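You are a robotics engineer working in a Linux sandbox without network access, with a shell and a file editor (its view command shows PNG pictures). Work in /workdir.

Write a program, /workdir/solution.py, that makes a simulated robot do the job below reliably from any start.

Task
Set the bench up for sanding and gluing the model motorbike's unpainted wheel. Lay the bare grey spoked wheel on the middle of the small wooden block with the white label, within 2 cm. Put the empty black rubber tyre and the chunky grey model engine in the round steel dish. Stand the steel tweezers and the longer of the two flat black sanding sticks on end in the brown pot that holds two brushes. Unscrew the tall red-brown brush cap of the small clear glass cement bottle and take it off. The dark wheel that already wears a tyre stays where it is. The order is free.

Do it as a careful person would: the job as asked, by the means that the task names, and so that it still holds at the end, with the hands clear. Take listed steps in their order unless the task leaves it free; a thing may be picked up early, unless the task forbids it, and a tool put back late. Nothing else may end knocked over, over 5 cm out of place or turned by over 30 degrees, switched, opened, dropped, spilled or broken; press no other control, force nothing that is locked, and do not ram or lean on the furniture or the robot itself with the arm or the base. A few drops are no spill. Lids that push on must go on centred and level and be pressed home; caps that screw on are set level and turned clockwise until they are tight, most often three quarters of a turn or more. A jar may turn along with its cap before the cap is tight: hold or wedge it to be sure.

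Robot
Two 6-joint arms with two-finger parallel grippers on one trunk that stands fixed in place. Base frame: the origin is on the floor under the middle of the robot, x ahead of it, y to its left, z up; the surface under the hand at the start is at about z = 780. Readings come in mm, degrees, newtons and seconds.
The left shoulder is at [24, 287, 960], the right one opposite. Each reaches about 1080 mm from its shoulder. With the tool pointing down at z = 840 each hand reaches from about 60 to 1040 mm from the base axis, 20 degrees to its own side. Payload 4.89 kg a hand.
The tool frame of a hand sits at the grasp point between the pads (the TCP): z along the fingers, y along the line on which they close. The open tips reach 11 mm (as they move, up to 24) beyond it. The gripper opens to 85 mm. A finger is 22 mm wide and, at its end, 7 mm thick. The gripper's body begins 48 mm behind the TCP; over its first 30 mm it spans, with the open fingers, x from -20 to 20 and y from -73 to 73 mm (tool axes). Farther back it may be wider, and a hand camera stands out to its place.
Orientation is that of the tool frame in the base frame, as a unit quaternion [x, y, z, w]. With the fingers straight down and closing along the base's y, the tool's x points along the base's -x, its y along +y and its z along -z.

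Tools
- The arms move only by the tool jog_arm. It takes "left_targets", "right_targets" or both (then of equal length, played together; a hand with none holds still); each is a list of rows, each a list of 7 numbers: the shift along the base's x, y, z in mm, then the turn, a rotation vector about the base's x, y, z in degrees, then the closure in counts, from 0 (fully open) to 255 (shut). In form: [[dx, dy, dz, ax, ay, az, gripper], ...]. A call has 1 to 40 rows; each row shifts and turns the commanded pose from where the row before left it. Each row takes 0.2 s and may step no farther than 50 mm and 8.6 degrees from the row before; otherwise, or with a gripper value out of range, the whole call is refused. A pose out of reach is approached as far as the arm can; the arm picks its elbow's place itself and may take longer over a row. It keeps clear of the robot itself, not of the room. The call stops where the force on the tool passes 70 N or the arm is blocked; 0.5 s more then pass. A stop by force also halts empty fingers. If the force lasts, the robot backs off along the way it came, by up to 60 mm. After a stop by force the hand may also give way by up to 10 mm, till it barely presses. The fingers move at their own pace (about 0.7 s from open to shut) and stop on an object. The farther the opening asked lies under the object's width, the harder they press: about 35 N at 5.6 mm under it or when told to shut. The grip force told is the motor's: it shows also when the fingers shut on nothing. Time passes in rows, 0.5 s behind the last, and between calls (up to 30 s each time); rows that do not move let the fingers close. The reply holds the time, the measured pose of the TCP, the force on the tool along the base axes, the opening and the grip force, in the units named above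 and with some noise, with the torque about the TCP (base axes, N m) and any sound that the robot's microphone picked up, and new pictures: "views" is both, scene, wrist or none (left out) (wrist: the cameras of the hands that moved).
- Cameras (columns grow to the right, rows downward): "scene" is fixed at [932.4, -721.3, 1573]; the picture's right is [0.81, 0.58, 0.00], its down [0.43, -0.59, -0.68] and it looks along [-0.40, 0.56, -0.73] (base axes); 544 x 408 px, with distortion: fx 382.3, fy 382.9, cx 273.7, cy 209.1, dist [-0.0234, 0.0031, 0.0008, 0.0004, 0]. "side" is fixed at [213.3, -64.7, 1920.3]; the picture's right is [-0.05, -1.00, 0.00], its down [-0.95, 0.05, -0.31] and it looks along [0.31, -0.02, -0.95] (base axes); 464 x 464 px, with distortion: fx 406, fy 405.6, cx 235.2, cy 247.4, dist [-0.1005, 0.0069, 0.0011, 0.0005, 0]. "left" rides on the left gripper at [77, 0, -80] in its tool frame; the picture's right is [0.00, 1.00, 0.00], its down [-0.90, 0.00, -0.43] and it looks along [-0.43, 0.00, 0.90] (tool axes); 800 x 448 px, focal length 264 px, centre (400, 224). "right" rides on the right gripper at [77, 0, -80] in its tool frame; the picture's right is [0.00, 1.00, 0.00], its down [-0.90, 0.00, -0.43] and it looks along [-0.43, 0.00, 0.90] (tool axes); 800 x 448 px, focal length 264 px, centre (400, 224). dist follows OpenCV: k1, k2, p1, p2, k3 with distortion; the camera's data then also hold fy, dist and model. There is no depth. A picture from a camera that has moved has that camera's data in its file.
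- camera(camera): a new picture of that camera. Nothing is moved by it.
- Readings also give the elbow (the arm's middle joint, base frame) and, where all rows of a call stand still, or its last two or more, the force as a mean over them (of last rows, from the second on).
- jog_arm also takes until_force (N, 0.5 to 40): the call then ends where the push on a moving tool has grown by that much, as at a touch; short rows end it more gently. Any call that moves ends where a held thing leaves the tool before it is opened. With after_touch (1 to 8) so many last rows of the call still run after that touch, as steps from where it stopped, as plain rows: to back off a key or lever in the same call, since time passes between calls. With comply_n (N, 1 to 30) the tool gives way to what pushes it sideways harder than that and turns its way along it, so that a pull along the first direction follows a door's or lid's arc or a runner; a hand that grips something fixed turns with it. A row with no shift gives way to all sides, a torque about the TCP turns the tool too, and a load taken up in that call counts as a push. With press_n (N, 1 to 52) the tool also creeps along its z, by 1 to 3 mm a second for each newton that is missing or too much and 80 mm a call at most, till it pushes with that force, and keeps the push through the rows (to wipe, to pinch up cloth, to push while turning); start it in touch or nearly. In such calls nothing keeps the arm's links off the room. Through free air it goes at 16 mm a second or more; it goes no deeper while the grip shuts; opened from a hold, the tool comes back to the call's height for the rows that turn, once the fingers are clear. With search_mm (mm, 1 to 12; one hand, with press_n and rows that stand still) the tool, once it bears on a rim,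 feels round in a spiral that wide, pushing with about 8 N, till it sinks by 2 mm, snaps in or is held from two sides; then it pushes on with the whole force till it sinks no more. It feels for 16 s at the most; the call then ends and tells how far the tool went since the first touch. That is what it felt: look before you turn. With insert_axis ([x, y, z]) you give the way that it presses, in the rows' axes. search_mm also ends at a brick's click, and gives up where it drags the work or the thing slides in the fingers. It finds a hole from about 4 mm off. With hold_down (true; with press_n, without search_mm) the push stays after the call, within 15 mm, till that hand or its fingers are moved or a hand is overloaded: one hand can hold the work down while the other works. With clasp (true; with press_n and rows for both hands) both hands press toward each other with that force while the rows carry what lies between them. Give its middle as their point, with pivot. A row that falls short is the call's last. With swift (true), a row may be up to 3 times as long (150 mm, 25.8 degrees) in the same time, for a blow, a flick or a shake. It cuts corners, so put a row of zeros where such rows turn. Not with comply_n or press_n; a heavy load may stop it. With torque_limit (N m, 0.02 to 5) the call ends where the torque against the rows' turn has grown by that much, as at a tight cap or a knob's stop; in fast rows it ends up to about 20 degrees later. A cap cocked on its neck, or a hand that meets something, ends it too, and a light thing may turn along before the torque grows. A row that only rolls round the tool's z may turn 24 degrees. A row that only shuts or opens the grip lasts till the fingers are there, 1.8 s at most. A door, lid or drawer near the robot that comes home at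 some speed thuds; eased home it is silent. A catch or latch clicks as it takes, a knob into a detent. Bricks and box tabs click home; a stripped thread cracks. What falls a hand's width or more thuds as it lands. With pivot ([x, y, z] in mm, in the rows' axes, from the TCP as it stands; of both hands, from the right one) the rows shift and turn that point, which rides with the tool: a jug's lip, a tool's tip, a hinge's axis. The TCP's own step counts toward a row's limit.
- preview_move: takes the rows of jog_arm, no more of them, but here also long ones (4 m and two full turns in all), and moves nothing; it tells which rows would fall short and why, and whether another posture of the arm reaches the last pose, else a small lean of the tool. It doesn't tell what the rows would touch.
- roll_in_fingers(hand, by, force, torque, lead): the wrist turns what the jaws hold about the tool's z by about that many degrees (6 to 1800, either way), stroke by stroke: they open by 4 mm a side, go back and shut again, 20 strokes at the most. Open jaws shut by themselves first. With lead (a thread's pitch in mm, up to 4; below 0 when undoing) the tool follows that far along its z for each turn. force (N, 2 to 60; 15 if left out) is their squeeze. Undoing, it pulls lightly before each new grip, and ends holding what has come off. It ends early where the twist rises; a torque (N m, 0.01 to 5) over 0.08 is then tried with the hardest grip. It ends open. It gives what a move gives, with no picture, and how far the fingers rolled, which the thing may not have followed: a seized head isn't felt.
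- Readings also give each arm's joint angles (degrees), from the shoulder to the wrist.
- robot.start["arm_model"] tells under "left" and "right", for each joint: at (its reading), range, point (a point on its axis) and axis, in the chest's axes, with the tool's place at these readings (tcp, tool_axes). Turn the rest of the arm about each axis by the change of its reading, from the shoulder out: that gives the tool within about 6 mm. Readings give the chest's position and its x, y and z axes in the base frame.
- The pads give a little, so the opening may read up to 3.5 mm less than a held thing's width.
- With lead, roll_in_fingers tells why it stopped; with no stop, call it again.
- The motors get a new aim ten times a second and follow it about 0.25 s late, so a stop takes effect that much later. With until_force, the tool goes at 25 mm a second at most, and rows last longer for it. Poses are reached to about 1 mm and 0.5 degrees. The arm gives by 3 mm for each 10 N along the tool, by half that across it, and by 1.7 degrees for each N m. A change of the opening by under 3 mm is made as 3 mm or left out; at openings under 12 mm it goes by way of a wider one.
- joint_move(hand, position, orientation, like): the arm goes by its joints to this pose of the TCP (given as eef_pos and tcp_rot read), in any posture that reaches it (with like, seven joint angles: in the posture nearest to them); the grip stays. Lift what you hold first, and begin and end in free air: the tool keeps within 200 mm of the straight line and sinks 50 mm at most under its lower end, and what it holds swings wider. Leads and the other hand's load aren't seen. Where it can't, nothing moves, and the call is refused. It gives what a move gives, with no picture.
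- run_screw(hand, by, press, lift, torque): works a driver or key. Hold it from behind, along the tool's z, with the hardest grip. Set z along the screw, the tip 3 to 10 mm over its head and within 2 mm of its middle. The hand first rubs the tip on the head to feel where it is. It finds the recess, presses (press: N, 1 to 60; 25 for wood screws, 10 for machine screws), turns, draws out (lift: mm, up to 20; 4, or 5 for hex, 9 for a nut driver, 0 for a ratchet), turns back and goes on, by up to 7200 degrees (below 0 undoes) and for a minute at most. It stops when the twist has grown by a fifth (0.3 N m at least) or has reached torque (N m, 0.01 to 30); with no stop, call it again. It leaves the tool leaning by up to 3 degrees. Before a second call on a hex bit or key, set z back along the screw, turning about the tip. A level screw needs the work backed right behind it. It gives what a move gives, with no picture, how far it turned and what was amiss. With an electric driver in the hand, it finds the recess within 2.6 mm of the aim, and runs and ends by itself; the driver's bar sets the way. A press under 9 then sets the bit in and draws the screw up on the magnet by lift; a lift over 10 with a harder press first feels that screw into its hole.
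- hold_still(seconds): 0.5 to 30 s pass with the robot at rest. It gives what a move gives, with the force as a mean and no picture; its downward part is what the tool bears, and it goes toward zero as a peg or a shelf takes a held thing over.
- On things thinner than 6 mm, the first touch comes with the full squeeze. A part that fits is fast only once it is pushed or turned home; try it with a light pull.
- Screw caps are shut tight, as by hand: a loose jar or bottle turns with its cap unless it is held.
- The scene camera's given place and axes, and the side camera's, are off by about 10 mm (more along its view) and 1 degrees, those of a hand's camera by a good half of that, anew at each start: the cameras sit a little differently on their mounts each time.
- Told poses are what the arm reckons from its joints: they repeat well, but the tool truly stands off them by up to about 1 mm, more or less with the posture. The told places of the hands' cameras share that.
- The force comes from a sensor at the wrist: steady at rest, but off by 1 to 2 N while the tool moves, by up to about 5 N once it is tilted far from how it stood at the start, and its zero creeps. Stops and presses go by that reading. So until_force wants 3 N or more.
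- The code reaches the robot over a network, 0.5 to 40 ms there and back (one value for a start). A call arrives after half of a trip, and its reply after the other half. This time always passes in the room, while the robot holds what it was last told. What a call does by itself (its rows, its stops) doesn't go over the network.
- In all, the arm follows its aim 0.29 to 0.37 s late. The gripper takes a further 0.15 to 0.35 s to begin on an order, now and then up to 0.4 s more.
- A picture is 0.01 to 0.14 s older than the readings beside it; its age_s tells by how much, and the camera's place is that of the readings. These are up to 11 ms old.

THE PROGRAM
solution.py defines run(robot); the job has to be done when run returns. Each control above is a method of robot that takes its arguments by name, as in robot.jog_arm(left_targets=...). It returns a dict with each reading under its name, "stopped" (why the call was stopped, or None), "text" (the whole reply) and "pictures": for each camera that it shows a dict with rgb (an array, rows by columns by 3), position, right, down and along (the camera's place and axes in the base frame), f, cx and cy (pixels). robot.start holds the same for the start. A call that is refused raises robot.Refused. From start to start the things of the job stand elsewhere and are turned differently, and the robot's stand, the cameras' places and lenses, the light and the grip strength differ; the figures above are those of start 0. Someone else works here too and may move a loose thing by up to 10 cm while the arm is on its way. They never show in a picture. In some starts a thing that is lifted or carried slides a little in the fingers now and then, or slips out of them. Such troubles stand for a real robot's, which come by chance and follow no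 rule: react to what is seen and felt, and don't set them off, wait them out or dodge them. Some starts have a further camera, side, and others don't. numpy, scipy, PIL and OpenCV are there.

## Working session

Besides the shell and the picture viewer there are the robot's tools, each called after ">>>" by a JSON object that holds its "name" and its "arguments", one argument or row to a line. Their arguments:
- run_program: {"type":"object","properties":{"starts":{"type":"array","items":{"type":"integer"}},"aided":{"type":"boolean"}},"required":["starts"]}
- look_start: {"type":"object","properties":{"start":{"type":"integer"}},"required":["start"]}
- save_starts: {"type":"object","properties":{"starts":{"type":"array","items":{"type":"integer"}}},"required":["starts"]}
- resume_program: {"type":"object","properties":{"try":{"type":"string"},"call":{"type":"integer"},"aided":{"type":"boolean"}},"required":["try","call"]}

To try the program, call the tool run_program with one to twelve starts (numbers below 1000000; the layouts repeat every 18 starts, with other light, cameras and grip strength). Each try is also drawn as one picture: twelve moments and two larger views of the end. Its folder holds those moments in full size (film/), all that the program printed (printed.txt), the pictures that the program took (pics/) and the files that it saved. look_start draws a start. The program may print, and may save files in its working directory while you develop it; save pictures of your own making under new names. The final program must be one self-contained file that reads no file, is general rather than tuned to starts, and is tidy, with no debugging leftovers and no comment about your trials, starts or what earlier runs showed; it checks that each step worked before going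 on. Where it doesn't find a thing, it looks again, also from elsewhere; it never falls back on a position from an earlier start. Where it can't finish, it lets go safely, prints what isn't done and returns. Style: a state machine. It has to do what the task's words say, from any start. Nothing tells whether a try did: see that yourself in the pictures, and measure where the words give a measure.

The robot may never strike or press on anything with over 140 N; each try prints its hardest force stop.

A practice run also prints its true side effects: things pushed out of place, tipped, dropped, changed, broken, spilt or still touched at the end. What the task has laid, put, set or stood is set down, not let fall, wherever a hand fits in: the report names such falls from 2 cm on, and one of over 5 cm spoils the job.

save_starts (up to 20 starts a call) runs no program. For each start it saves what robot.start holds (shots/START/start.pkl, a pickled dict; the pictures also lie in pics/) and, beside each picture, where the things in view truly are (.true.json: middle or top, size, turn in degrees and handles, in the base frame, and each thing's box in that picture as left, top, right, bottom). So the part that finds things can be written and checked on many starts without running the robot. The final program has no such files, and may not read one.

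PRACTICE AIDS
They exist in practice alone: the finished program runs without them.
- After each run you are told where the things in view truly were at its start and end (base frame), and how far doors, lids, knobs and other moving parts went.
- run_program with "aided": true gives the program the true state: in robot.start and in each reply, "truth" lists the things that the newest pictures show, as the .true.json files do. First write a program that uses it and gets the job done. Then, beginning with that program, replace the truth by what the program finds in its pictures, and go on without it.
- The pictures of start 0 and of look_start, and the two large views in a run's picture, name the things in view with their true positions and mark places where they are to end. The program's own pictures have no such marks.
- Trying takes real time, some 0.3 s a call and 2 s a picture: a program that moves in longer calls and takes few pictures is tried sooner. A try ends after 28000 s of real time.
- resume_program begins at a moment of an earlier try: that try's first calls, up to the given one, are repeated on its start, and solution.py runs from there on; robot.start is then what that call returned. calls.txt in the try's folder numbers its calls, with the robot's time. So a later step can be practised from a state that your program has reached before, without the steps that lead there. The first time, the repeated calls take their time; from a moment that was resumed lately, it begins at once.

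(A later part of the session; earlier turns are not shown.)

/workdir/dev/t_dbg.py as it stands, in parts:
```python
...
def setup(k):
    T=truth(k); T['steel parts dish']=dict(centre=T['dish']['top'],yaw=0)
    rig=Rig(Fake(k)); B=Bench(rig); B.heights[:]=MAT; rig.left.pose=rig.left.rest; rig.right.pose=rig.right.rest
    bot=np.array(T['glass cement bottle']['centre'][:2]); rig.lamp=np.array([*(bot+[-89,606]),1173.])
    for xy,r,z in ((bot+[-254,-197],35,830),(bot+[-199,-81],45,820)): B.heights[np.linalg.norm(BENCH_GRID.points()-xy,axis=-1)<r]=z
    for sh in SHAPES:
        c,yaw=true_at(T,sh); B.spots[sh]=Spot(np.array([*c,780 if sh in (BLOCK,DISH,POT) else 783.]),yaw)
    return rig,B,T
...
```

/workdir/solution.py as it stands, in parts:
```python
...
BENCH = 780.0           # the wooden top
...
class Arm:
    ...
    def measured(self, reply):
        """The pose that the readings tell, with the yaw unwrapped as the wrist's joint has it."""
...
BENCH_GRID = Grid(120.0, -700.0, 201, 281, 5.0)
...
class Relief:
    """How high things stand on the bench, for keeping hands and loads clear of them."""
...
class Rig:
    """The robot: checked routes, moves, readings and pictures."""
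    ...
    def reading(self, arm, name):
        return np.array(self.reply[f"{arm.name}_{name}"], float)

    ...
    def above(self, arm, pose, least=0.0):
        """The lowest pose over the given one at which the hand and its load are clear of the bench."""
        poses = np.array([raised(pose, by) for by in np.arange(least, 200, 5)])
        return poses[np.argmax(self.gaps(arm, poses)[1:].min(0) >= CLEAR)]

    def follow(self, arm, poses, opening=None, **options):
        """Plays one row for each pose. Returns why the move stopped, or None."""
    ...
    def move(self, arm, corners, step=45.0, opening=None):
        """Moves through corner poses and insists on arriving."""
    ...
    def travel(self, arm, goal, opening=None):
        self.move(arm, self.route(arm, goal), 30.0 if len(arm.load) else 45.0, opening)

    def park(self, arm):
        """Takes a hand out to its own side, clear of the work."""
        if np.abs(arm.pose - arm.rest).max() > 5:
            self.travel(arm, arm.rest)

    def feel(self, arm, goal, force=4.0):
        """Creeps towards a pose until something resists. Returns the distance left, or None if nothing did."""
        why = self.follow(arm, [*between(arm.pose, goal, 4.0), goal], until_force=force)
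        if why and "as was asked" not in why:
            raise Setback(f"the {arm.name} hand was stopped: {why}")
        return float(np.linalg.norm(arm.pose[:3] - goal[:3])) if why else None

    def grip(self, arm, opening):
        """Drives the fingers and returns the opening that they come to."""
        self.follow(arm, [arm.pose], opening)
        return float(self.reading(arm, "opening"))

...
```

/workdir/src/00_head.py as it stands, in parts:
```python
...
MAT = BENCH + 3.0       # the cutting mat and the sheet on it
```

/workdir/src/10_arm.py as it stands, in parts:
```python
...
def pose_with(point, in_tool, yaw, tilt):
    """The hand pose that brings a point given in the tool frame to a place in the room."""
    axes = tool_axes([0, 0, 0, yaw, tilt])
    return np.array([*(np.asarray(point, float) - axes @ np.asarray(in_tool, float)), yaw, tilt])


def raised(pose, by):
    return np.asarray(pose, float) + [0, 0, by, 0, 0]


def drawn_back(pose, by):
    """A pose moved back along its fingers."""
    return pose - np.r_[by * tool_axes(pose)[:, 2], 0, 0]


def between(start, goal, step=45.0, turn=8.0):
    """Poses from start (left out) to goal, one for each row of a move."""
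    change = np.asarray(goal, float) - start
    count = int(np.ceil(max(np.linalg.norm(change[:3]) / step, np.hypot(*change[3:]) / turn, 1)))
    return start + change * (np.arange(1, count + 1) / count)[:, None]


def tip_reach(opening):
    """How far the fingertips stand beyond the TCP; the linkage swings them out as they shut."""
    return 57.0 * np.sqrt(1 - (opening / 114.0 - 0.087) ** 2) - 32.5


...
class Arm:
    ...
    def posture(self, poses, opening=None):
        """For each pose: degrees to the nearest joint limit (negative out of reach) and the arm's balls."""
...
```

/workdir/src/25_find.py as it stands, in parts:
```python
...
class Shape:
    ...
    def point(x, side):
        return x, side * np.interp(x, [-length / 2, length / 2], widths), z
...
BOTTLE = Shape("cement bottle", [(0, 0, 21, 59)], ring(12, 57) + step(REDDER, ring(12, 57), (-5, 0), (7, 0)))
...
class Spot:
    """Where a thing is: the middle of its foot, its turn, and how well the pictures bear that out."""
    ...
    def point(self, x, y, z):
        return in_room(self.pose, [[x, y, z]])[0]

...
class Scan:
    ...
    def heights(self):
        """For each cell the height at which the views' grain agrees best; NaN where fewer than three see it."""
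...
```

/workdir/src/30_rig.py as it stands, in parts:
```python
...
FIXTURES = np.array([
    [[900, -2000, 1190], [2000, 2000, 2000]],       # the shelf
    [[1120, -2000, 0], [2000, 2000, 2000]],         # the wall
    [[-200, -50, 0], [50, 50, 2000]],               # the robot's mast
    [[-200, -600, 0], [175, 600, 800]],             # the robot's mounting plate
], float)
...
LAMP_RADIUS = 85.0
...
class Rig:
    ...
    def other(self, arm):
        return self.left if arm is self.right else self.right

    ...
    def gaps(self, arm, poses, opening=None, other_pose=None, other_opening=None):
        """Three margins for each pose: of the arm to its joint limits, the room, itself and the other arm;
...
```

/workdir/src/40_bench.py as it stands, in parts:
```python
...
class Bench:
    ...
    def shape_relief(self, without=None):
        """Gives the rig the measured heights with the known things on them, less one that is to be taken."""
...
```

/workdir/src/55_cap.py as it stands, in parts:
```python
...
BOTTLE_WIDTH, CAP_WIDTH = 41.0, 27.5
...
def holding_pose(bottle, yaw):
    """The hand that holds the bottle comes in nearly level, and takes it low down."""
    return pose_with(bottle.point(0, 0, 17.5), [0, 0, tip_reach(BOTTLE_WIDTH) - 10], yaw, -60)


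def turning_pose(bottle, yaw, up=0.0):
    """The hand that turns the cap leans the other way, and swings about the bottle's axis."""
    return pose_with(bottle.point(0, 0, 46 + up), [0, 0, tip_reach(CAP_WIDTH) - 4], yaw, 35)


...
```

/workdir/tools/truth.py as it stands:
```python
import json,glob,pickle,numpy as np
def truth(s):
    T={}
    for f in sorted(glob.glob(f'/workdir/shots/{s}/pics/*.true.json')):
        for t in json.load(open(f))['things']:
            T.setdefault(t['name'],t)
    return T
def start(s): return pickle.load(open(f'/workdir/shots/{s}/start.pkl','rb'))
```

```bash
cd /workdir && cat > dev/t_d2.py <<'E'
import sys; sys.path.insert(0,'dev')
from t_dbg import *
def why(rig,arm,poses,opening=None):
    s,c,r=arm.posture(poses,opening)
    own=np.linalg.norm(c[:,:-16,None]-c[:,None,-13:],axis=-1)-r[:-16,None]-r[-13:]; own[:,:13]-=16
    outside=np.maximum(FIXTURES[:,0]-c[:,:,None],c[:,:,None]-FIXTURES[:,1]); room=np.linalg.norm(np.maximum(outside,0),axis=-1)-r[:,None]
    lamp=np.linalg.norm(np.maximum(rig.lamp-c,0),axis=-1)-LAMP_RADIUS-r
    u=lambda a:(round(a.min()),*[int(i) for i in np.unravel_index(a.argmin(),a.shape)])
    return f"slack {u(s)} own {u(own)} room {u(room)} lamp {u(lamp)}"
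rig,B,T=setup(0); b=B.spots[BOTTLE]
print(why(rig,rig.right,[turning_pose(b,120+s,u) for s in (-30,0,30) for u in (0,55)],38))
print(why(rig,rig.left,[turning_pose(b,-120+s,u) for s in (-30,0,30) for u in (0,55)],38))
for k,a,g,p in ((2,'left',[816,108,810,4,-20],[409,-207,886,-69,60]),(3,'left',[713,64,809,52,-40],[438,-121,882,-28,60]),(11,'right',[706,-223,810,-154,-30],[388,-384,911,-141,50]),(12,'right',[803,-174,809,-154,-40],[477,-29,914,-143,40])):
    rig,B,T=setup(k); arm=getattr(rig,a); p=np.array(p,float); g=np.array(g,float)
    for up in (100,140): print(k,up,why(rig,arm,raised(p,up),20))
    g[2]=p[2]=p[2]+140; print('   ',why(rig,arm,between(g,p,15,6),20))
E
python dev/t_d2.py
```

```text
slack (-10, 2) own (50, 4, 12, 0) room (-9, 5, 18, 0) lamp (517, 5, 6)
slack (-10, 0) own (50, 2, 12, 0) room (0, 1, 18, 0) lamp (157, 3, 24)
2 100 slack (50, 0) own (45, 0, 12, 7) room (78, 0, 20, 2) lamp (510, 0, 24)
2 140 slack (51, 0) own (48, 0, 12, 7) room (89, 0, 20, 2) lamp (506, 0, 18)
    slack (-10, 0) own (48, 34, 12, 7) room (-36, 0, 12, 0) lamp (220, 0, 24)
3 100 slack (45, 0) own (43, 0, 12, 7) room (69, 0, 20, 2) lamp (427, 0, 24)
3 140 slack (46, 0) own (46, 0, 12, 7) room (92, 0, 20, 2) lamp (423, 0, 18)
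    slack (42, 0) own (46, 22, 12, 7) room (48, 0, 12, 0) lamp (17, 0, 18)
11 100 slack (21, 0) own (50, 0, 12, 0) room (163, 0, 26, 3) lamp (658, 0, 12)
11 140 slack (21, 0) own (50, 0, 12, 0) room (163, 0, 26, 3) lamp (658, 0, 12)
    slack (18, 0) own (50, 23, 12, 0) room (161, 0, 14, 0) lamp (612, 0, 6)
12 100 slack (-1, 0) own (50, 0, 12, 0) room (124, 0, 30, 2) lamp (395, 0, 12)
12 140 slack (-1, 0) own (50, 0, 12, 0) room (124, 0, 20, 2) lamp (395, 0, 12)
    slack (-1, 23) own (50, 21, 12, 0) room (83, 0, 14, 0) lamp (395, 23, 12)
```

```bash
cd /workdir && cat > dev/t_d3.py <<'E'
import sys; sys.path.insert(0,'dev')
from t_dbg import *
rig,B,T=setup(0); B.heights[:]=MAT; B.spots={}; B.shape_relief()
tp=lambda b,yaw,up,t: pose_with(b.point(0,0,46+up),[0,0,tip_reach(CAP_WIDTH)-4],yaw,t)
hp=lambda b,yaw,t: pose_with(b.point(0,0,17.5),[0,0,tip_reach(41)-10],yaw,t)
b=Spot(np.array([800,0,783.]),0)
for ht,tt in ((-60,35),(-65,35),(-65,28),(-70,25),(-70,35)):
    print(ht,tt,'body',rig.gaps(rig.left,hp(b,120,ht),41)[1:,0].round(),[int(rig.gaps(rig.right,[tp(b,120+f,0,tt)],38,hp(b,120,ht),41)[0].min()) for f in range(0,-91,-10)])
for xy in ((929,-188),(929,-138),(929,12),(879,12),(980,-100),(1020,-100)):
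    b=Spot(np.array([*xy,783.]),0); rig.lamp=b.at*[1,1,0]+[-89,606,1173]; o=[]
    for h in (rig.left,rig.right):
        t=rig.other(h); s=1 if h is rig.left else -1; ys=np.arange(0,181,5)*s
        for ht,tt in ((-60,35),(-70,25)):
            gh=np.min([rig.gaps(h,[drawn_back(hp(b,y,ht),d) for y in ys],62)[0] for d in (0,55)],0); gt=np.min([rig.gaps(t,[tp(b,y,u,tt) for y in ys],38)[0] for u in (0,50)],0)
            f=lambda g:f"{np.abs(ys[g>2]).min()}..{np.abs(ys[g>2]).max()}" if (g>2).any() else '-'
            o.append(f"{h.name[0]}{ht}: hold {f(gh)} turn {f(gt)}")
    print(xy,' | '.join(o))
E
python dev/t_d3.py; python - <<'E'
import sys; sys.path.insert(0,'/workdir/tools')
from truth import *
print([tuple(int(x) for x in truth(k)['glass cement bottle']['centre'][:2]) for k in range(18)])
E
```

```text
-60 35 body [14.  5.] [9, 5, 1, -2, -5, -6, -7, -6, -3, 0]
-65 35 body [-5.  5.] [11, 7, 3, 0, -2, -3, -4, -3, -1, 1]
-65 28 body [-5.  5.] [11, 7, 3, 0, -2, -3, -3, -2, 0, 2]
-70 25 body [-31.   5.] [13, 9, 6, 3, 0, 0, 0, 0, 1, 1]
-70 35 body [-31.   5.] [14, 10, 6, 3, 0, 0, -1, 0, 0, 3]
(929, -188) l-60: hold 115..140 turn 0..100 | l-70: hold 125..135 turn 0..100 | r-60: hold 85..160 turn - | r-70: hold 85..155 turn -
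(929, -138) l-60: hold 100..140 turn 0..100 | l-70: hold 110..135 turn 0..100 | r-60: hold 85..155 turn 5..60 | r-70: hold 85..155 turn -
(929, 12) l-60: hold 85..150 turn 0..85 | l-70: hold 85..145 turn 0..75 | r-60: hold 85..150 turn 0..90 | r-70: hold 85..145 turn 0..80
(879, 12) l-60: hold 75..150 turn 0..105 | l-70: hold 80..145 turn 0..100 | r-60: hold 75..150 turn 0..105 | r-70: hold 80..145 turn 0..105
(980, -100) l-60: hold 120..145 turn 0..80 | l-70: hold 125..140 turn 0..70 | r-60: hold 95..155 turn - | r-70: hold 95..150 turn -
(1020, -100) l-60: hold - turn 0..60 | l-70: hold - turn 5..30 | r-60: hold 105..155 turn - | r-70: hold 110..150 turn -
[(929, -138), (779, -138), (879, 12), (829, -138), (829, -38), (829, -88), (829, -138), (779, -138), (929, -188), (829, -38), (829, -138), (779, -88), (879, -38), (929, 12), (779, -88), (879, -88), (779, -38), (879, -138)]
```

```bash
cd /workdir && cat > dev/t_d4.py <<'E'
import sys; sys.path.insert(0,'dev')
from t_dbg import *
rig,B,T=setup(0)
tp=lambda b,yaw,up,t: pose_with(b.point(0,0,46+up),[0,0,tip_reach(CAP_WIDTH)-4],yaw,t)
hp=lambda b,yaw,t: pose_with(b.point(0,0,17.5),[0,0,tip_reach(41)-10],yaw,t)
b=Spot(np.array([800,0,783.]),0)
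_,c,r=rig.left.posture(hp(b,120,-60),41)
for f in range(0,-121,-15):
    _,d,s=rig.right.posture(tp(b,120+f,0,35),38); g=np.linalg.norm(d[0][:,None]-c[0],axis=-1)-s[:,None]-r
    o=np.argsort(g,None); ff=g[:4,:4].min(); g[:4,:4]=99; o=np.argsort(g,None)[:3]
    print(f,'fingers',round(ff),[(int(i//len(r)),int(i%len(r)),round(g.flat[i])) for i in o])
E
python dev/t_d4.py
cat > dev/e10.py <<'E'

def run(robot):
    rig = Rig(robot); L, R = rig.left, rig.right
    T = {t['name']: t for t in robot.start['truth']}
    bot = np.array(T['glass cement bottle']['centre'][:2]); b = Spot(np.array([*bot, MAT]), 0)
    H = np.full((BENCH_GRID.rows, BENCH_GRID.cols), BENCH + 62); rig.relief = Relief(H); rig.lamp = np.array([*(bot + [-89, 606]), 1173])
    def still():
        rig.reply = robot.hold_still(seconds=0.5)
        return np.r_[rig.reading(L, 'wrist_force'), rig.reading(R, 'wrist_force')]
    rig.park(R); hold = holding_pose(b, 125)
    rig.travel(L, rig.above(L, drawn_back(hold, 55)), 62); rig.move(L, [drawn_back(hold, 55)], 10)
    print('feel', rig.feel(L, hold, 5), rig.grip(L, 29))
    p = lambda f, up=0: turning_pose(b, 125 + f, up)
    rig.travel(R, rig.above(R, p(-30), 45), 37); print('feel', rig.feel(R, p(-30), 5)); f0 = still()
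    for f in range(-35, -121, -5):
        why = rig.follow(R, [p(f)], until_force=5)
        print(f, why, (still() - f0).round(1), (R.measured(rig.reply) - p(f)).round(1), [l for l in rig.reply['text'].split('\n') if not l.startswith(('right', 'chest', 'left', 't:'))])
        if f in (-60, -90): robot.camera(camera='scene'); robot.camera(camera='left'); robot.camera(camera='right')
        if why: break
E
cat src/00* src/10* src/20* src/25* src/30* src/55* dev/e10.py > solution.py
```

```text
0 fingers 7 [(0, 4, 9), (1, 5, 9), (2, 4, 24)]
-15 fingers 3 [(1, 5, 3), (0, 4, 15), (3, 5, 17)]
-30 fingers 1 [(1, 5, -2), (3, 5, 11), (0, 4, 22)]
-45 fingers 1 [(1, 5, -6), (3, 5, 6), (5, 5, 15)]
-60 fingers 2 [(1, 5, -7), (3, 5, 2), (5, 5, 9)]
-75 fingers 5 [(1, 5, -5), (3, 5, 0), (5, 5, 5)]
-90 fingers 9 [(1, 5, -1), (3, 5, 1), (5, 9, 2)]
-105 fingers 11 [(5, 9, -5), (7, 14, 1), (1, 4, 1)]
-120 fingers 7 [(7, 14, -10), (5, 9, -7), (1, 4, -4)]
```

>>> {"name": "run_program", "arguments": {
  "starts": [0],
  "aided": true
}}

```text
start 0: the program ran to its end; ended at 28 s after 10 calls; force stops 0; side effects: cement is still touched; wheel is still touched; picture: runs/014_start0/film.png
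truly, at the start (base frame, mm): grey spoked wheel middle [750.0, 96.0, 791.0], turned -97.0 degrees; wooden display base middle [403.0, 269.0, 789.0], turned 118.0 degrees; black rubber tyre middle [887.0, 172.0, 790.0]; dish top [504.0, 10.0, 794.0], turned -150.0 degrees; grey model engine middle [880.0, -68.0, 796.0], turned 93.0 degrees; steel tweezers middle [646.0, 59.0, 785.0], turned 85.0 degrees; brush pot middle [369.0, -353.0, 822.0], turned 3.0 degrees; broad sanding stick middle [902.0, -250.0, 785.0], turned -154.0 degrees; glass cement bottle middle [929.0, -138.0, 806.0], turned -94.0 degrees; green paint brush middle [385.0, -341.0, 848.0], turned 94.0 degrees; steel parts dish middle [504.0, 10.0, 801.0], turned -150.0 degrees; white paint brush middle [386.0, -363.0, 848.0], turned 93.0 degrees; tweezer leg middle [652.0, 51.0, 785.0], turned to -0.0 degrees (shut 0.0, open 6.0); timer dial middle [675.0, -335.0, 828.0], turned to 0.0 degrees (shut 0.0, open 355.0); kitchen timer middle [675.0, -335.0, 797.0], turned -90.0 degrees; black computer mouse middle [730.0, -219.0, 801.0], turned -87.0 degrees
truly, at the end (base frame, mm): grey spoked wheel middle [757.0, 90.0, 795.0], turned -102.0 degrees; wooden display base middle [403.0, 269.0, 789.0], turned 118.0 degrees; black rubber tyre middle [887.0, 172.0, 790.0]; dish top [504.0, 10.0, 794.0], turned -150.0 degrees; grey model engine middle [880.0, -68.0, 796.0], turned 93.0 degrees; steel tweezers middle [646.0, 59.0, 785.0], turned 85.0 degrees; brush pot middle [369.0, -353.0, 822.0], turned 3.0 degrees; broad sanding stick middle [902.0, -250.0, 785.0], turned -154.0 degrees; glass cement bottle middle [933.0, -136.0, 807.0], turned -93.0 degrees; brown brush cap middle [933.0, -137.0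, 818.0], turned -93.0 degrees; blue sprue nippers middle [859.0, -181.0, 787.0], turned -90.0 degrees; thick wire coil middle [943.0, -38.0, 784.0], turned -90.0 degrees; purple super glue bottle middle [1012.0, -211.0, 793.0], turned -87.0 degrees; nipper handle middle [859.0, -219.0, 787.0], turned to -0.0 degrees (shut 0.0, open 18.0); curved black tubing middle [861.0, -29.0, 784.0]; grey engine plate middle [888.0, -14.0, 785.0], turned -90.0 degrees
truly, parts that move: tweezer leg turns from 0 (shut) to 6 (open) degrees: -0 at the start, -0 to -0 on the way, -0 at the end; timer dial turns from 0 (shut) to 355 (open) degrees: 0 at the start, 0 to 0 on the way, 0 at the end; lamp head turns from -25 (shut) to 45 (open) degrees: 0 at the start, 0 to 0 on the way, 0 at the end; nipper handle turns from 0 (shut) to 18 (open) degrees: -0 at the start, -0 to -0 on the way, -0 at the end
feel None 41.4
feel 8.089770996155197
-35 stopped in row 1 (right hand): the force on the tool changed by as much as was asked (hand on the other arm); the commanded pose now lies on the row's line, as far along as the tool got [-1.5  0.4 -0.5  0.4 -0.9  0.7] [ 1.9  0.9  7.3  4.7 -0.1] ['the left forearm leant on something, up to 10 N', 'hardest press of base, trunk or arm so far: 54 N']
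```

```bash
cd /workdir && cut -c1-200 runs/014_start0/printed.txt; ls runs/014_start0/pics | grep png
```

```text
feel None 41.4
feel 8.089770996155197
-35 stopped in row 1 (right hand): the force on the tool changed by as much as was asked (hand on the other arm); the commanded pose now lies on the row's line, as far along as the tool got [-1.5  0.4
000_left.png
000_right.png
000_scene.png
000_side.png
```

```bash
cd /workdir && ls runs/014_start0/film; cat > dev/t_d5.py <<'E'
import sys; sys.path.insert(0,'dev')
from t_dbg import *
rig,B,T=setup(0); b=B.spots[BOTTLE]; B.heights[:]=MAT; B.spots={}; B.shape_relief()
for arm,ys in ((rig.left,range(90,161,10)),(rig.right,range(-80,-161,-10))):
  for y in ys:
    s,c,r=arm.posture(holding_pose(b,y),41); print(arm.name,y,round(s[0]),rig.gaps(arm,holding_pose(b,y),41)[:,0].round(),[(c[0,k].round().tolist(),r[k]) for k in (15,17)])
E
python dev/t_d5.py
```

```text
00_0s.png
01_0s.png
02_9s.png
03_9s.png
04_14s.png
05_14s.png
06_22s.png
07_22s.png
08_27s.png
09_27s.png
10_28s.png
11_28s.png
left 90 -10 [-10.  14.   5.] [([838.0, 103.0, 891.0], np.float64(48.0)), ([854.0, 170.0, 891.0], np.float64(45.0))]
left 100 4 [ 4. 14.  5.] [([811.0, 98.0, 871.0], np.float64(48.0)), ([828.0, 165.0, 871.0], np.float64(45.0))]
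left 110 18 [18. 14.  5.] [([785.0, 87.0, 857.0], np.float64(48.0)), ([803.0, 154.0, 857.0], np.float64(45.0))]
left 120 20 [20. 14.  5.] [([759.0, 71.0, 849.0], np.float64(48.0)), ([779.0, 137.0, 849.0], np.float64(45.0))]
left 130 12 [12. 12.  5.] [([735.0, 49.0, 845.0], np.float64(48.0)), ([757.0, 114.0, 845.0], np.float64(45.0))]
left 140 5 [5. 9. 5.] [([712.0, 22.0, 842.0], np.float64(48.0)), ([737.0, 87.0, 842.0], np.float64(45.0))]
left 150 -2 [-2.  8.  5.] [([692.0, -8.0, 841.0], np.float64(48.0)), ([720.0, 56.0, 841.0], np.float64(45.0))]
left 160 -8 [-8.  8.  5.] [([677.0, -40.0, 841.0], np.float64(48.0)), ([708.0, 22.0, 841.0], np.float64(45.0))]
right -80 7 [ 7. 14.  5.] [([876.0, -348.0, 967.0], np.float64(48.0)), ([870.0, -417.0, 967.0], np.float64(45.0))]
right -90 15 [15. 14.  5.] [([830.0, -350.0, 942.0], np.float64(48.0)), ([825.0, -419.0, 942.0], np.float64(45.0))]
right -100 15 [15. 14.  5.] [([792.0, -347.0, 912.0], np.float64(48.0)), ([787.0, -415.0, 912.0], np.float64(45.0))]
right -110 19 [19. 14.  5.] [([763.0, -338.0, 885.0], np.float64(48.0)), ([758.0, -407.0, 885.0], np.float64(45.0))]
right -120 24 [24. 14.  5.] [([740.0, -324.0, 866.0], np.float64(48.0)), ([736.0, -393.0, 866.0], np.float64(45.0))]
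right -130 27 [27. 14.  5.] [([719.0, -305.0, 855.0], np.float64(48.0)), ([717.0, -374.0, 855.0], np.float64(45.0))]
right -140 17 [17. 14.  5.] [([700.0, -280.0, 848.0], np.float64(48.0)), ([701.0, -349.0, 848.0], np.float64(45.0))]
right -150 9 [ 9. 11.  5.] [([684.0, -251.0, 844.0], np.float64(48.0)), ([688.0, -320.0, 844.0], np.float64(45.0))]
right -160 2 [2. 9. 5.] [([671.0, -219.0, 842.0], np.float64(48.0)), ([679.0, -287.0, 842.0], np.float64(45.0))]
```

View /workdir/runs/014_start0/film.png

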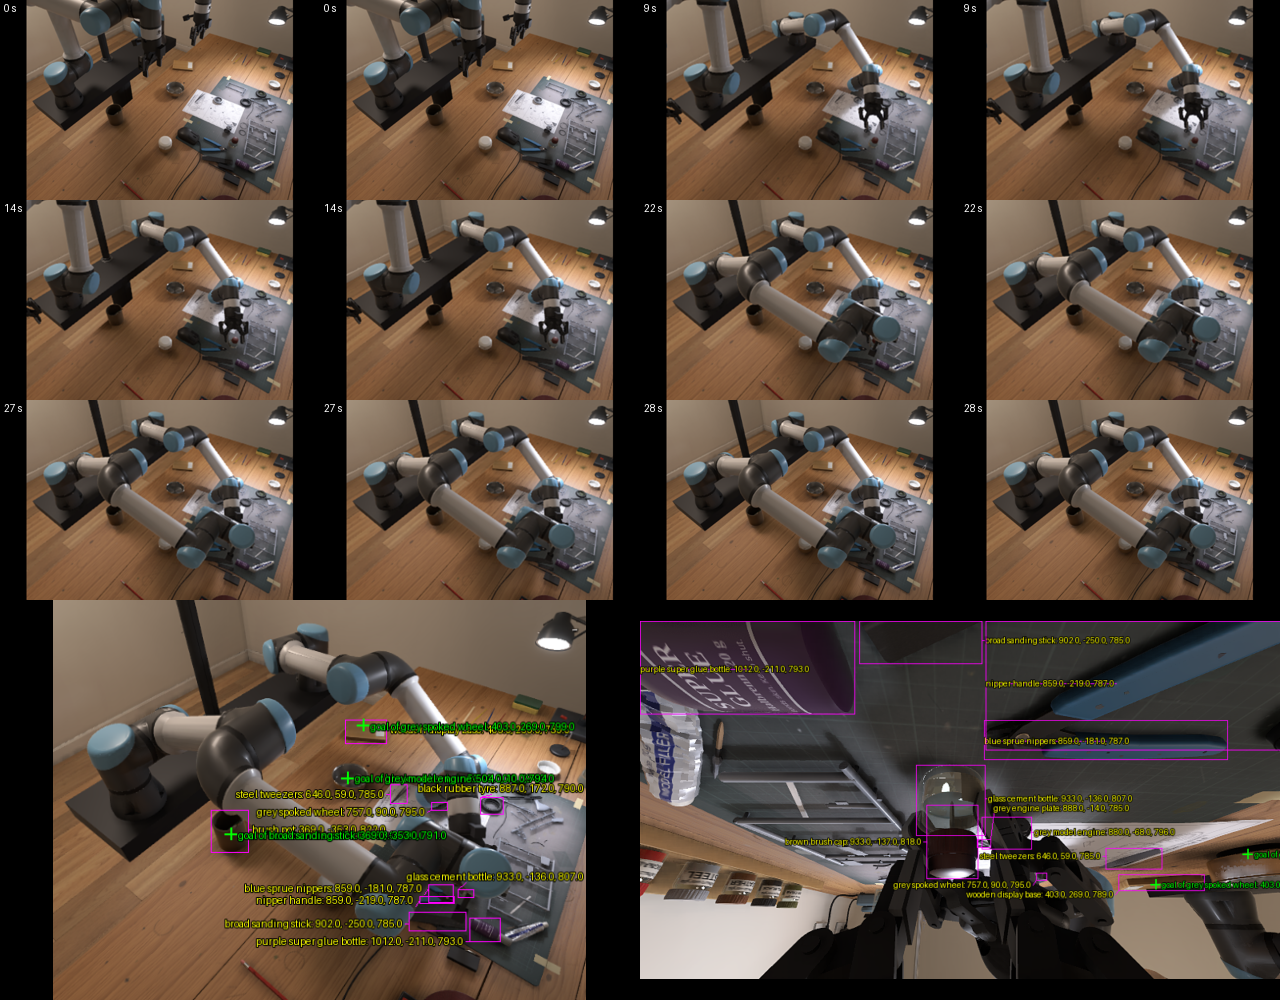

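```bash
cd /workdir && python - <<'E'
s=open('src/55_cap.py').read()
s=s.replace("bottle.point(0, 0, 17.5), [0, 0, tip_reach(BOTTLE_WIDTH) - 10]","bottle.point(0, 0, 16.5), [0, 0, tip_reach(BOTTLE_WIDTH) - 7]").replace("46 + up","51 + up")
open('src/55_cap.py','w').write(s)
s=open('dev/t_d4.py').read()
s=s.replace("46+up","51+up").replace("17.5","16.5").replace("-10]","-7]")
open('dev/t_d4.py','w').write(s)
s=open('dev/e10.py').read()
s=s.replace("125","110").replace("p(-30","p(-15").replace("range(-35,","range(-20,")
open('dev/e10.py','w').write(s)
E
python dev/t_d4.py; cat src/00* src/10* src/20* src/25* src/30* src/55* dev/e10.py > solution.py
```

```text
0 fingers 12 [(0, 4, 13), (1, 5, 13), (2, 4, 28)]
-15 fingers 9 [(1, 5, 7), (0, 4, 19), (3, 5, 22)]
-30 fingers 6 [(1, 5, 2), (3, 5, 16), (0, 4, 25)]
-45 fingers 5 [(1, 5, -2), (3, 5, 11), (5, 5, 20)]
-60 fingers 6 [(1, 5, -3), (3, 5, 7), (5, 5, 14)]
-75 fingers 9 [(1, 5, -2), (3, 5, 5), (5, 5, 10)]
-90 fingers 12 [(1, 5, 2), (3, 5, 5), (5, 9, 6)]
-105 fingers 14 [(7, 14, -2), (5, 9, 0), (1, 4, 4)]
-120 fingers 10 [(7, 14, -14), (5, 9, -3), (9, 14, -2)]
```

>>> {"name": "run_program", "arguments": {
  "starts": [0],
  "aided": true
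}}

```text
start 0: the program ran to its end; ended at 65 s after 56 calls; force stops 0; side effects: cement is still touched; wheel is still touched; picture: runs/015_start0/film.png
truly, at the start (base frame, mm): grey spoked wheel middle [750.0, 96.0, 791.0], turned -97.0 degrees; wooden display base middle [403.0, 269.0, 789.0], turned 118.0 degrees; black rubber tyre middle [887.0, 172.0, 790.0]; dish top [504.0, 10.0, 794.0], turned -150.0 degrees; grey model engine middle [880.0, -68.0, 796.0], turned 93.0 degrees; steel tweezers middle [646.0, 59.0, 785.0], turned 85.0 degrees; brush pot middle [369.0, -353.0, 822.0], turned 3.0 degrees; broad sanding stick middle [902.0, -250.0, 785.0], turned -154.0 degrees; glass cement bottle middle [929.0, -138.0, 806.0], turned -94.0 degrees; green paint brush middle [385.0, -341.0, 848.0], turned 94.0 degrees; steel parts dish middle [504.0, 10.0, 801.0], turned -150.0 degrees; white paint brush middle [386.0, -363.0, 848.0], turned 93.0 degrees; tweezer leg middle [652.0, 51.0, 785.0], turned to -0.0 degrees (shut 0.0, open 6.0); timer dial middle [675.0, -335.0, 828.0], turned to 0.0 degrees (shut 0.0, open 355.0); kitchen timer middle [675.0, -335.0, 797.0], turned -90.0 degrees; black computer mouse middle [730.0, -219.0, 801.0], turned -87.0 degrees
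truly, at the end (base frame, mm): grey spoked wheel middle [750.0, 96.0, 791.0], turned -98.0 degrees; wooden display base middle [403.0, 269.0, 789.0], turned 118.0 degrees; black rubber tyre middle [887.0, 172.0, 790.0]; dish top [504.0, 10.0, 794.0], turned -150.0 degrees; grey model engine middle [880.0, -68.0, 796.0], turned 93.0 degrees; steel tweezers middle [646.0, 59.0, 785.0], turned 85.0 degrees; brush pot middle [369.0, -353.0, 822.0], turned 3.0 degrees; broad sanding stick middle [902.0, -250.0, 785.0], turned -154.0 degrees; glass cement bottle middle [929.0, -138.0, 807.0], turned -94.0 degrees; brown brush cap middle [929.0, -138.0, 817.0], turned -94.0 degrees; thick wire coil middle [943.0, -38.0, 784.0], turned -90.0 degrees; blue sprue nippers middle [859.0, -181.0, 787.0], turned -90.0 degrees; purple super glue bottle middle [1012.0, -211.0, 793.0], turned -87.0 degrees; nipper handle middle [859.0, -219.0, 787.0], turned to -0.0 degrees (shut 0.0, open 18.0); curved black tubing middle [861.0, -29.0, 784.0]; grey engine plate middle [888.0, -14.0, 785.0], turned -90.0 degrees
truly, parts that move: tweezer leg turns from 0 (shut) to 6 (open) degrees: -0 at the start, -0 to -0 on the way, -0 at the end; timer dial turns from 0 (shut) to 355 (open) degrees: 0 at the start, 0 to 0 on the way, 0 at the end; lamp head turns from -25 (shut) to 45 (open) degrees: 0 at the start, 0 to 0 on the way, 0 at the end; nipper handle turns from 0 (shut) to 18 (open) degrees: -0 at the start, -0 to -0 on the way, -0 at the end
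feel None 42.2
feel None
-20 None [0.3 0.7 0.5 0.2 0.1 0. ] [-1.   1.5 -0.6 -0.1 -0.2] []
-25 None [ 0.2  0.3  0.3  0.2 -0.3 -0.3] [-0.3  1.5 -1.1 -0.2 -0.3] []
-30 None [ 0.5  0.5  0.1  0.4  0.2 -0.4] [ 0.3  1.5 -1.2  0.2 -0.1] []
-35 None [ 0.2  0.3  0.2  0.3 -0.1 -1.1] [-0.7  1.6 -0.9 -0.1 -0.1] []
-40 None [ 0.5  0.3 -0.2  0.6  0.2 -1. ] [-0.2  1.5 -0.8  0.1 -0.1] []
-45 None [ 0.4  0.4 -0.1  0.8  0.2 -1.5] [-0.2  1.8 -1.  -0.1 -0. ] []
-50 None [ 0.4  0.4  0.   1.   0.3 -1.2] [ 0.2  1.2 -1.2  0.1 -0.2] []
-55 None [ 0.   0.4  0.2  1.   0.3 -1.4] [ 0.1  1.7 -1.3  0.1 -0.2] []
-60 None [ 0.3 -0.1  0.1  1.3  0.3 -1.8] [ 0.2  1.6 -1.2  0.  -0.2] []
-65 None [ 0.6  0.4  0.   1.5  0.2 -1.7] [-0.1  1.5 -1.6 -0.1 -0.2] []
-70 None [ 0.4  0.  -0.1  1.6  0.6 -1.6] [ 0.2  1.5 -1.5  0.3 -0.2] []
-75 None [ 0.2  0.1  0.3  1.9  0.3 -2. ] [ 0.   1.3 -1.2  0.1 -0.2] []
-80 None [ 0.2  0.5  0.   1.8  0.7 -2.1] [-0.1  1.3 -1.4 -0.2 -0.2] []
-85 None [ 0.4  0.2 -0.1  2.6  0.2 -2.2] [-0.4  1.5 -1.3  0.1 -0.2] []
-90 None [ 0.5  0.1  0.1  2.6  0.4 -2.4] [-0.   1.3 -1.2 -0.  -0.2] []
-95 None [ 0.5  0.2  0.1  2.7  0.5 -2.7] [-0.7  1.2 -1.2  0.  -0.2] []
-100 None [ 0.1 -0.4  0.1  2.9  0.2 -2.7] [ 0.2  1.7 -1.  -0.1 -0. ] []
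-105 None [ 0.4 -0.1 -0.1  3.1  0.3 -2.5] [-0.2  1.6 -1.6 -0.  -0. ] []
-110 None [ 0.4  0.4 -0.2  2.9  0.3 -2.7] [-0.5  1.5 -1.4 -0.1  0. ] []
-115 None [ 0.2  0.3 -0.4  3.   0.3 -2.8] [ 0.2  1.5 -1.3  0.2 -0.1] []
-120 None [ 2.4  1.6 -0.7  1.4 -1.3 -3.5] [-0.5  1.4 -1.1  0.2  0.1] []
```

```bash
cd /workdir && cut -c1-300 runs/015_start0/printed.txt; ls runs/015_start0/pics | grep png
```

```text
feel None 42.2
feel None
-20 None [0.3 0.7 0.5 0.2 0.1 0. ] [-1.   1.5 -0.6 -0.1 -0.2] []
-25 None [ 0.2  0.3  0.3  0.2 -0.3 -0.3] [-0.3  1.5 -1.1 -0.2 -0.3] []
-30 None [ 0.5  0.5  0.1  0.4  0.2 -0.4] [ 0.3  1.5 -1.2  0.2 -0.1] []
-35 None [ 0.2  0.3  0.2  0.3 -0.1 -1.1] [-0.7  1.6 -0.9 -0.1 -0.1] []
-40 None [ 0.5  0.3 -0.2  0.6  0.2 -1. ] [-0.2  1.5 -0.8  0.1 -0.1] []
-45 None [ 0.4  0.4 -0.1  0.8  0.2 -1.5] [-0.2  1.8 -1.  -0.1 -0. ] []
-50 None [ 0.4  0.4  0.   1.   0.3 -1.2] [ 0.2  1.2 -1.2  0.1 -0.2] []
-55 None [ 0.   0.4  0.2  1.   0.3 -1.4] [ 0.1  1.7 -1.3  0.1 -0.2] []
-60 None [ 0.3 -0.1  0.1  1.3  0.3 -1.8] [ 0.2  1.6 -1.2  0.  -0.2] []
-65 None [ 0.6  0.4  0.   1.5  0.2 -1.7] [-0.1  1.5 -1.6 -0.1 -0.2] []
-70 None [ 0.4  0.  -0.1  1.6  0.6 -1.6] [ 0.2  1.5 -1.5  0.3 -0.2] []
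-75 None [ 0.2  0.1  0.3  1.9  0.3 -2. ] [ 0.   1.3 -1.2  0.1 -0.2] []
-80 None [ 0.2  0.5  0.   1.8  0.7 -2.1] [-0.1  1.3 -1.4 -0.2 -0.2] []
-85 None [ 0.4  0.2 -0.1  2.6  0.2 -2.2] [-0.4  1.5 -1.3  0.1 -0.2] []
-90 None [ 0.5  0.1  0.1  2.6  0.4 -2.4] [-0.   1.3 -1.2 -0.  -0.2] []
-95 None [ 0.5  0.2  0.1  2.7  0.5 -2.7] [-0.7  1.2 -1.2  0.  -0.2] []
-100 None [ 0.1 -0.4  0.1  2.9  0.2 -2.7] [ 0.2  1.7 -1.  -0.1 -0. ] []
-105 None [ 0.4 -0.1 -0.1  3.1  0.3 -2.5] [-0.2  1.6 -1.6 -0.  -0. ] []
-110 None [ 0.4  0.4 -0.2  2.9  0.3 -2.7] [-0.5  1.5 -1.4 -0.1  0. ] []
-115 None [ 0.2  0.3 -0.4  3.   0.3 -2.8] [ 0.2  1.5 -1.3  0.2 -0.1] []
-120 None [ 2.4  1.6 -0.7  1.4 -1.3 -3.5] [-0.5  1.4 -1.1  0.2  0.1] []
000_left.png
000_right.png
000_scene.png
000_side.png
033_scene.png
034_left.png
035_right.png
050_scene.png
051_left.png
052_right.png
```

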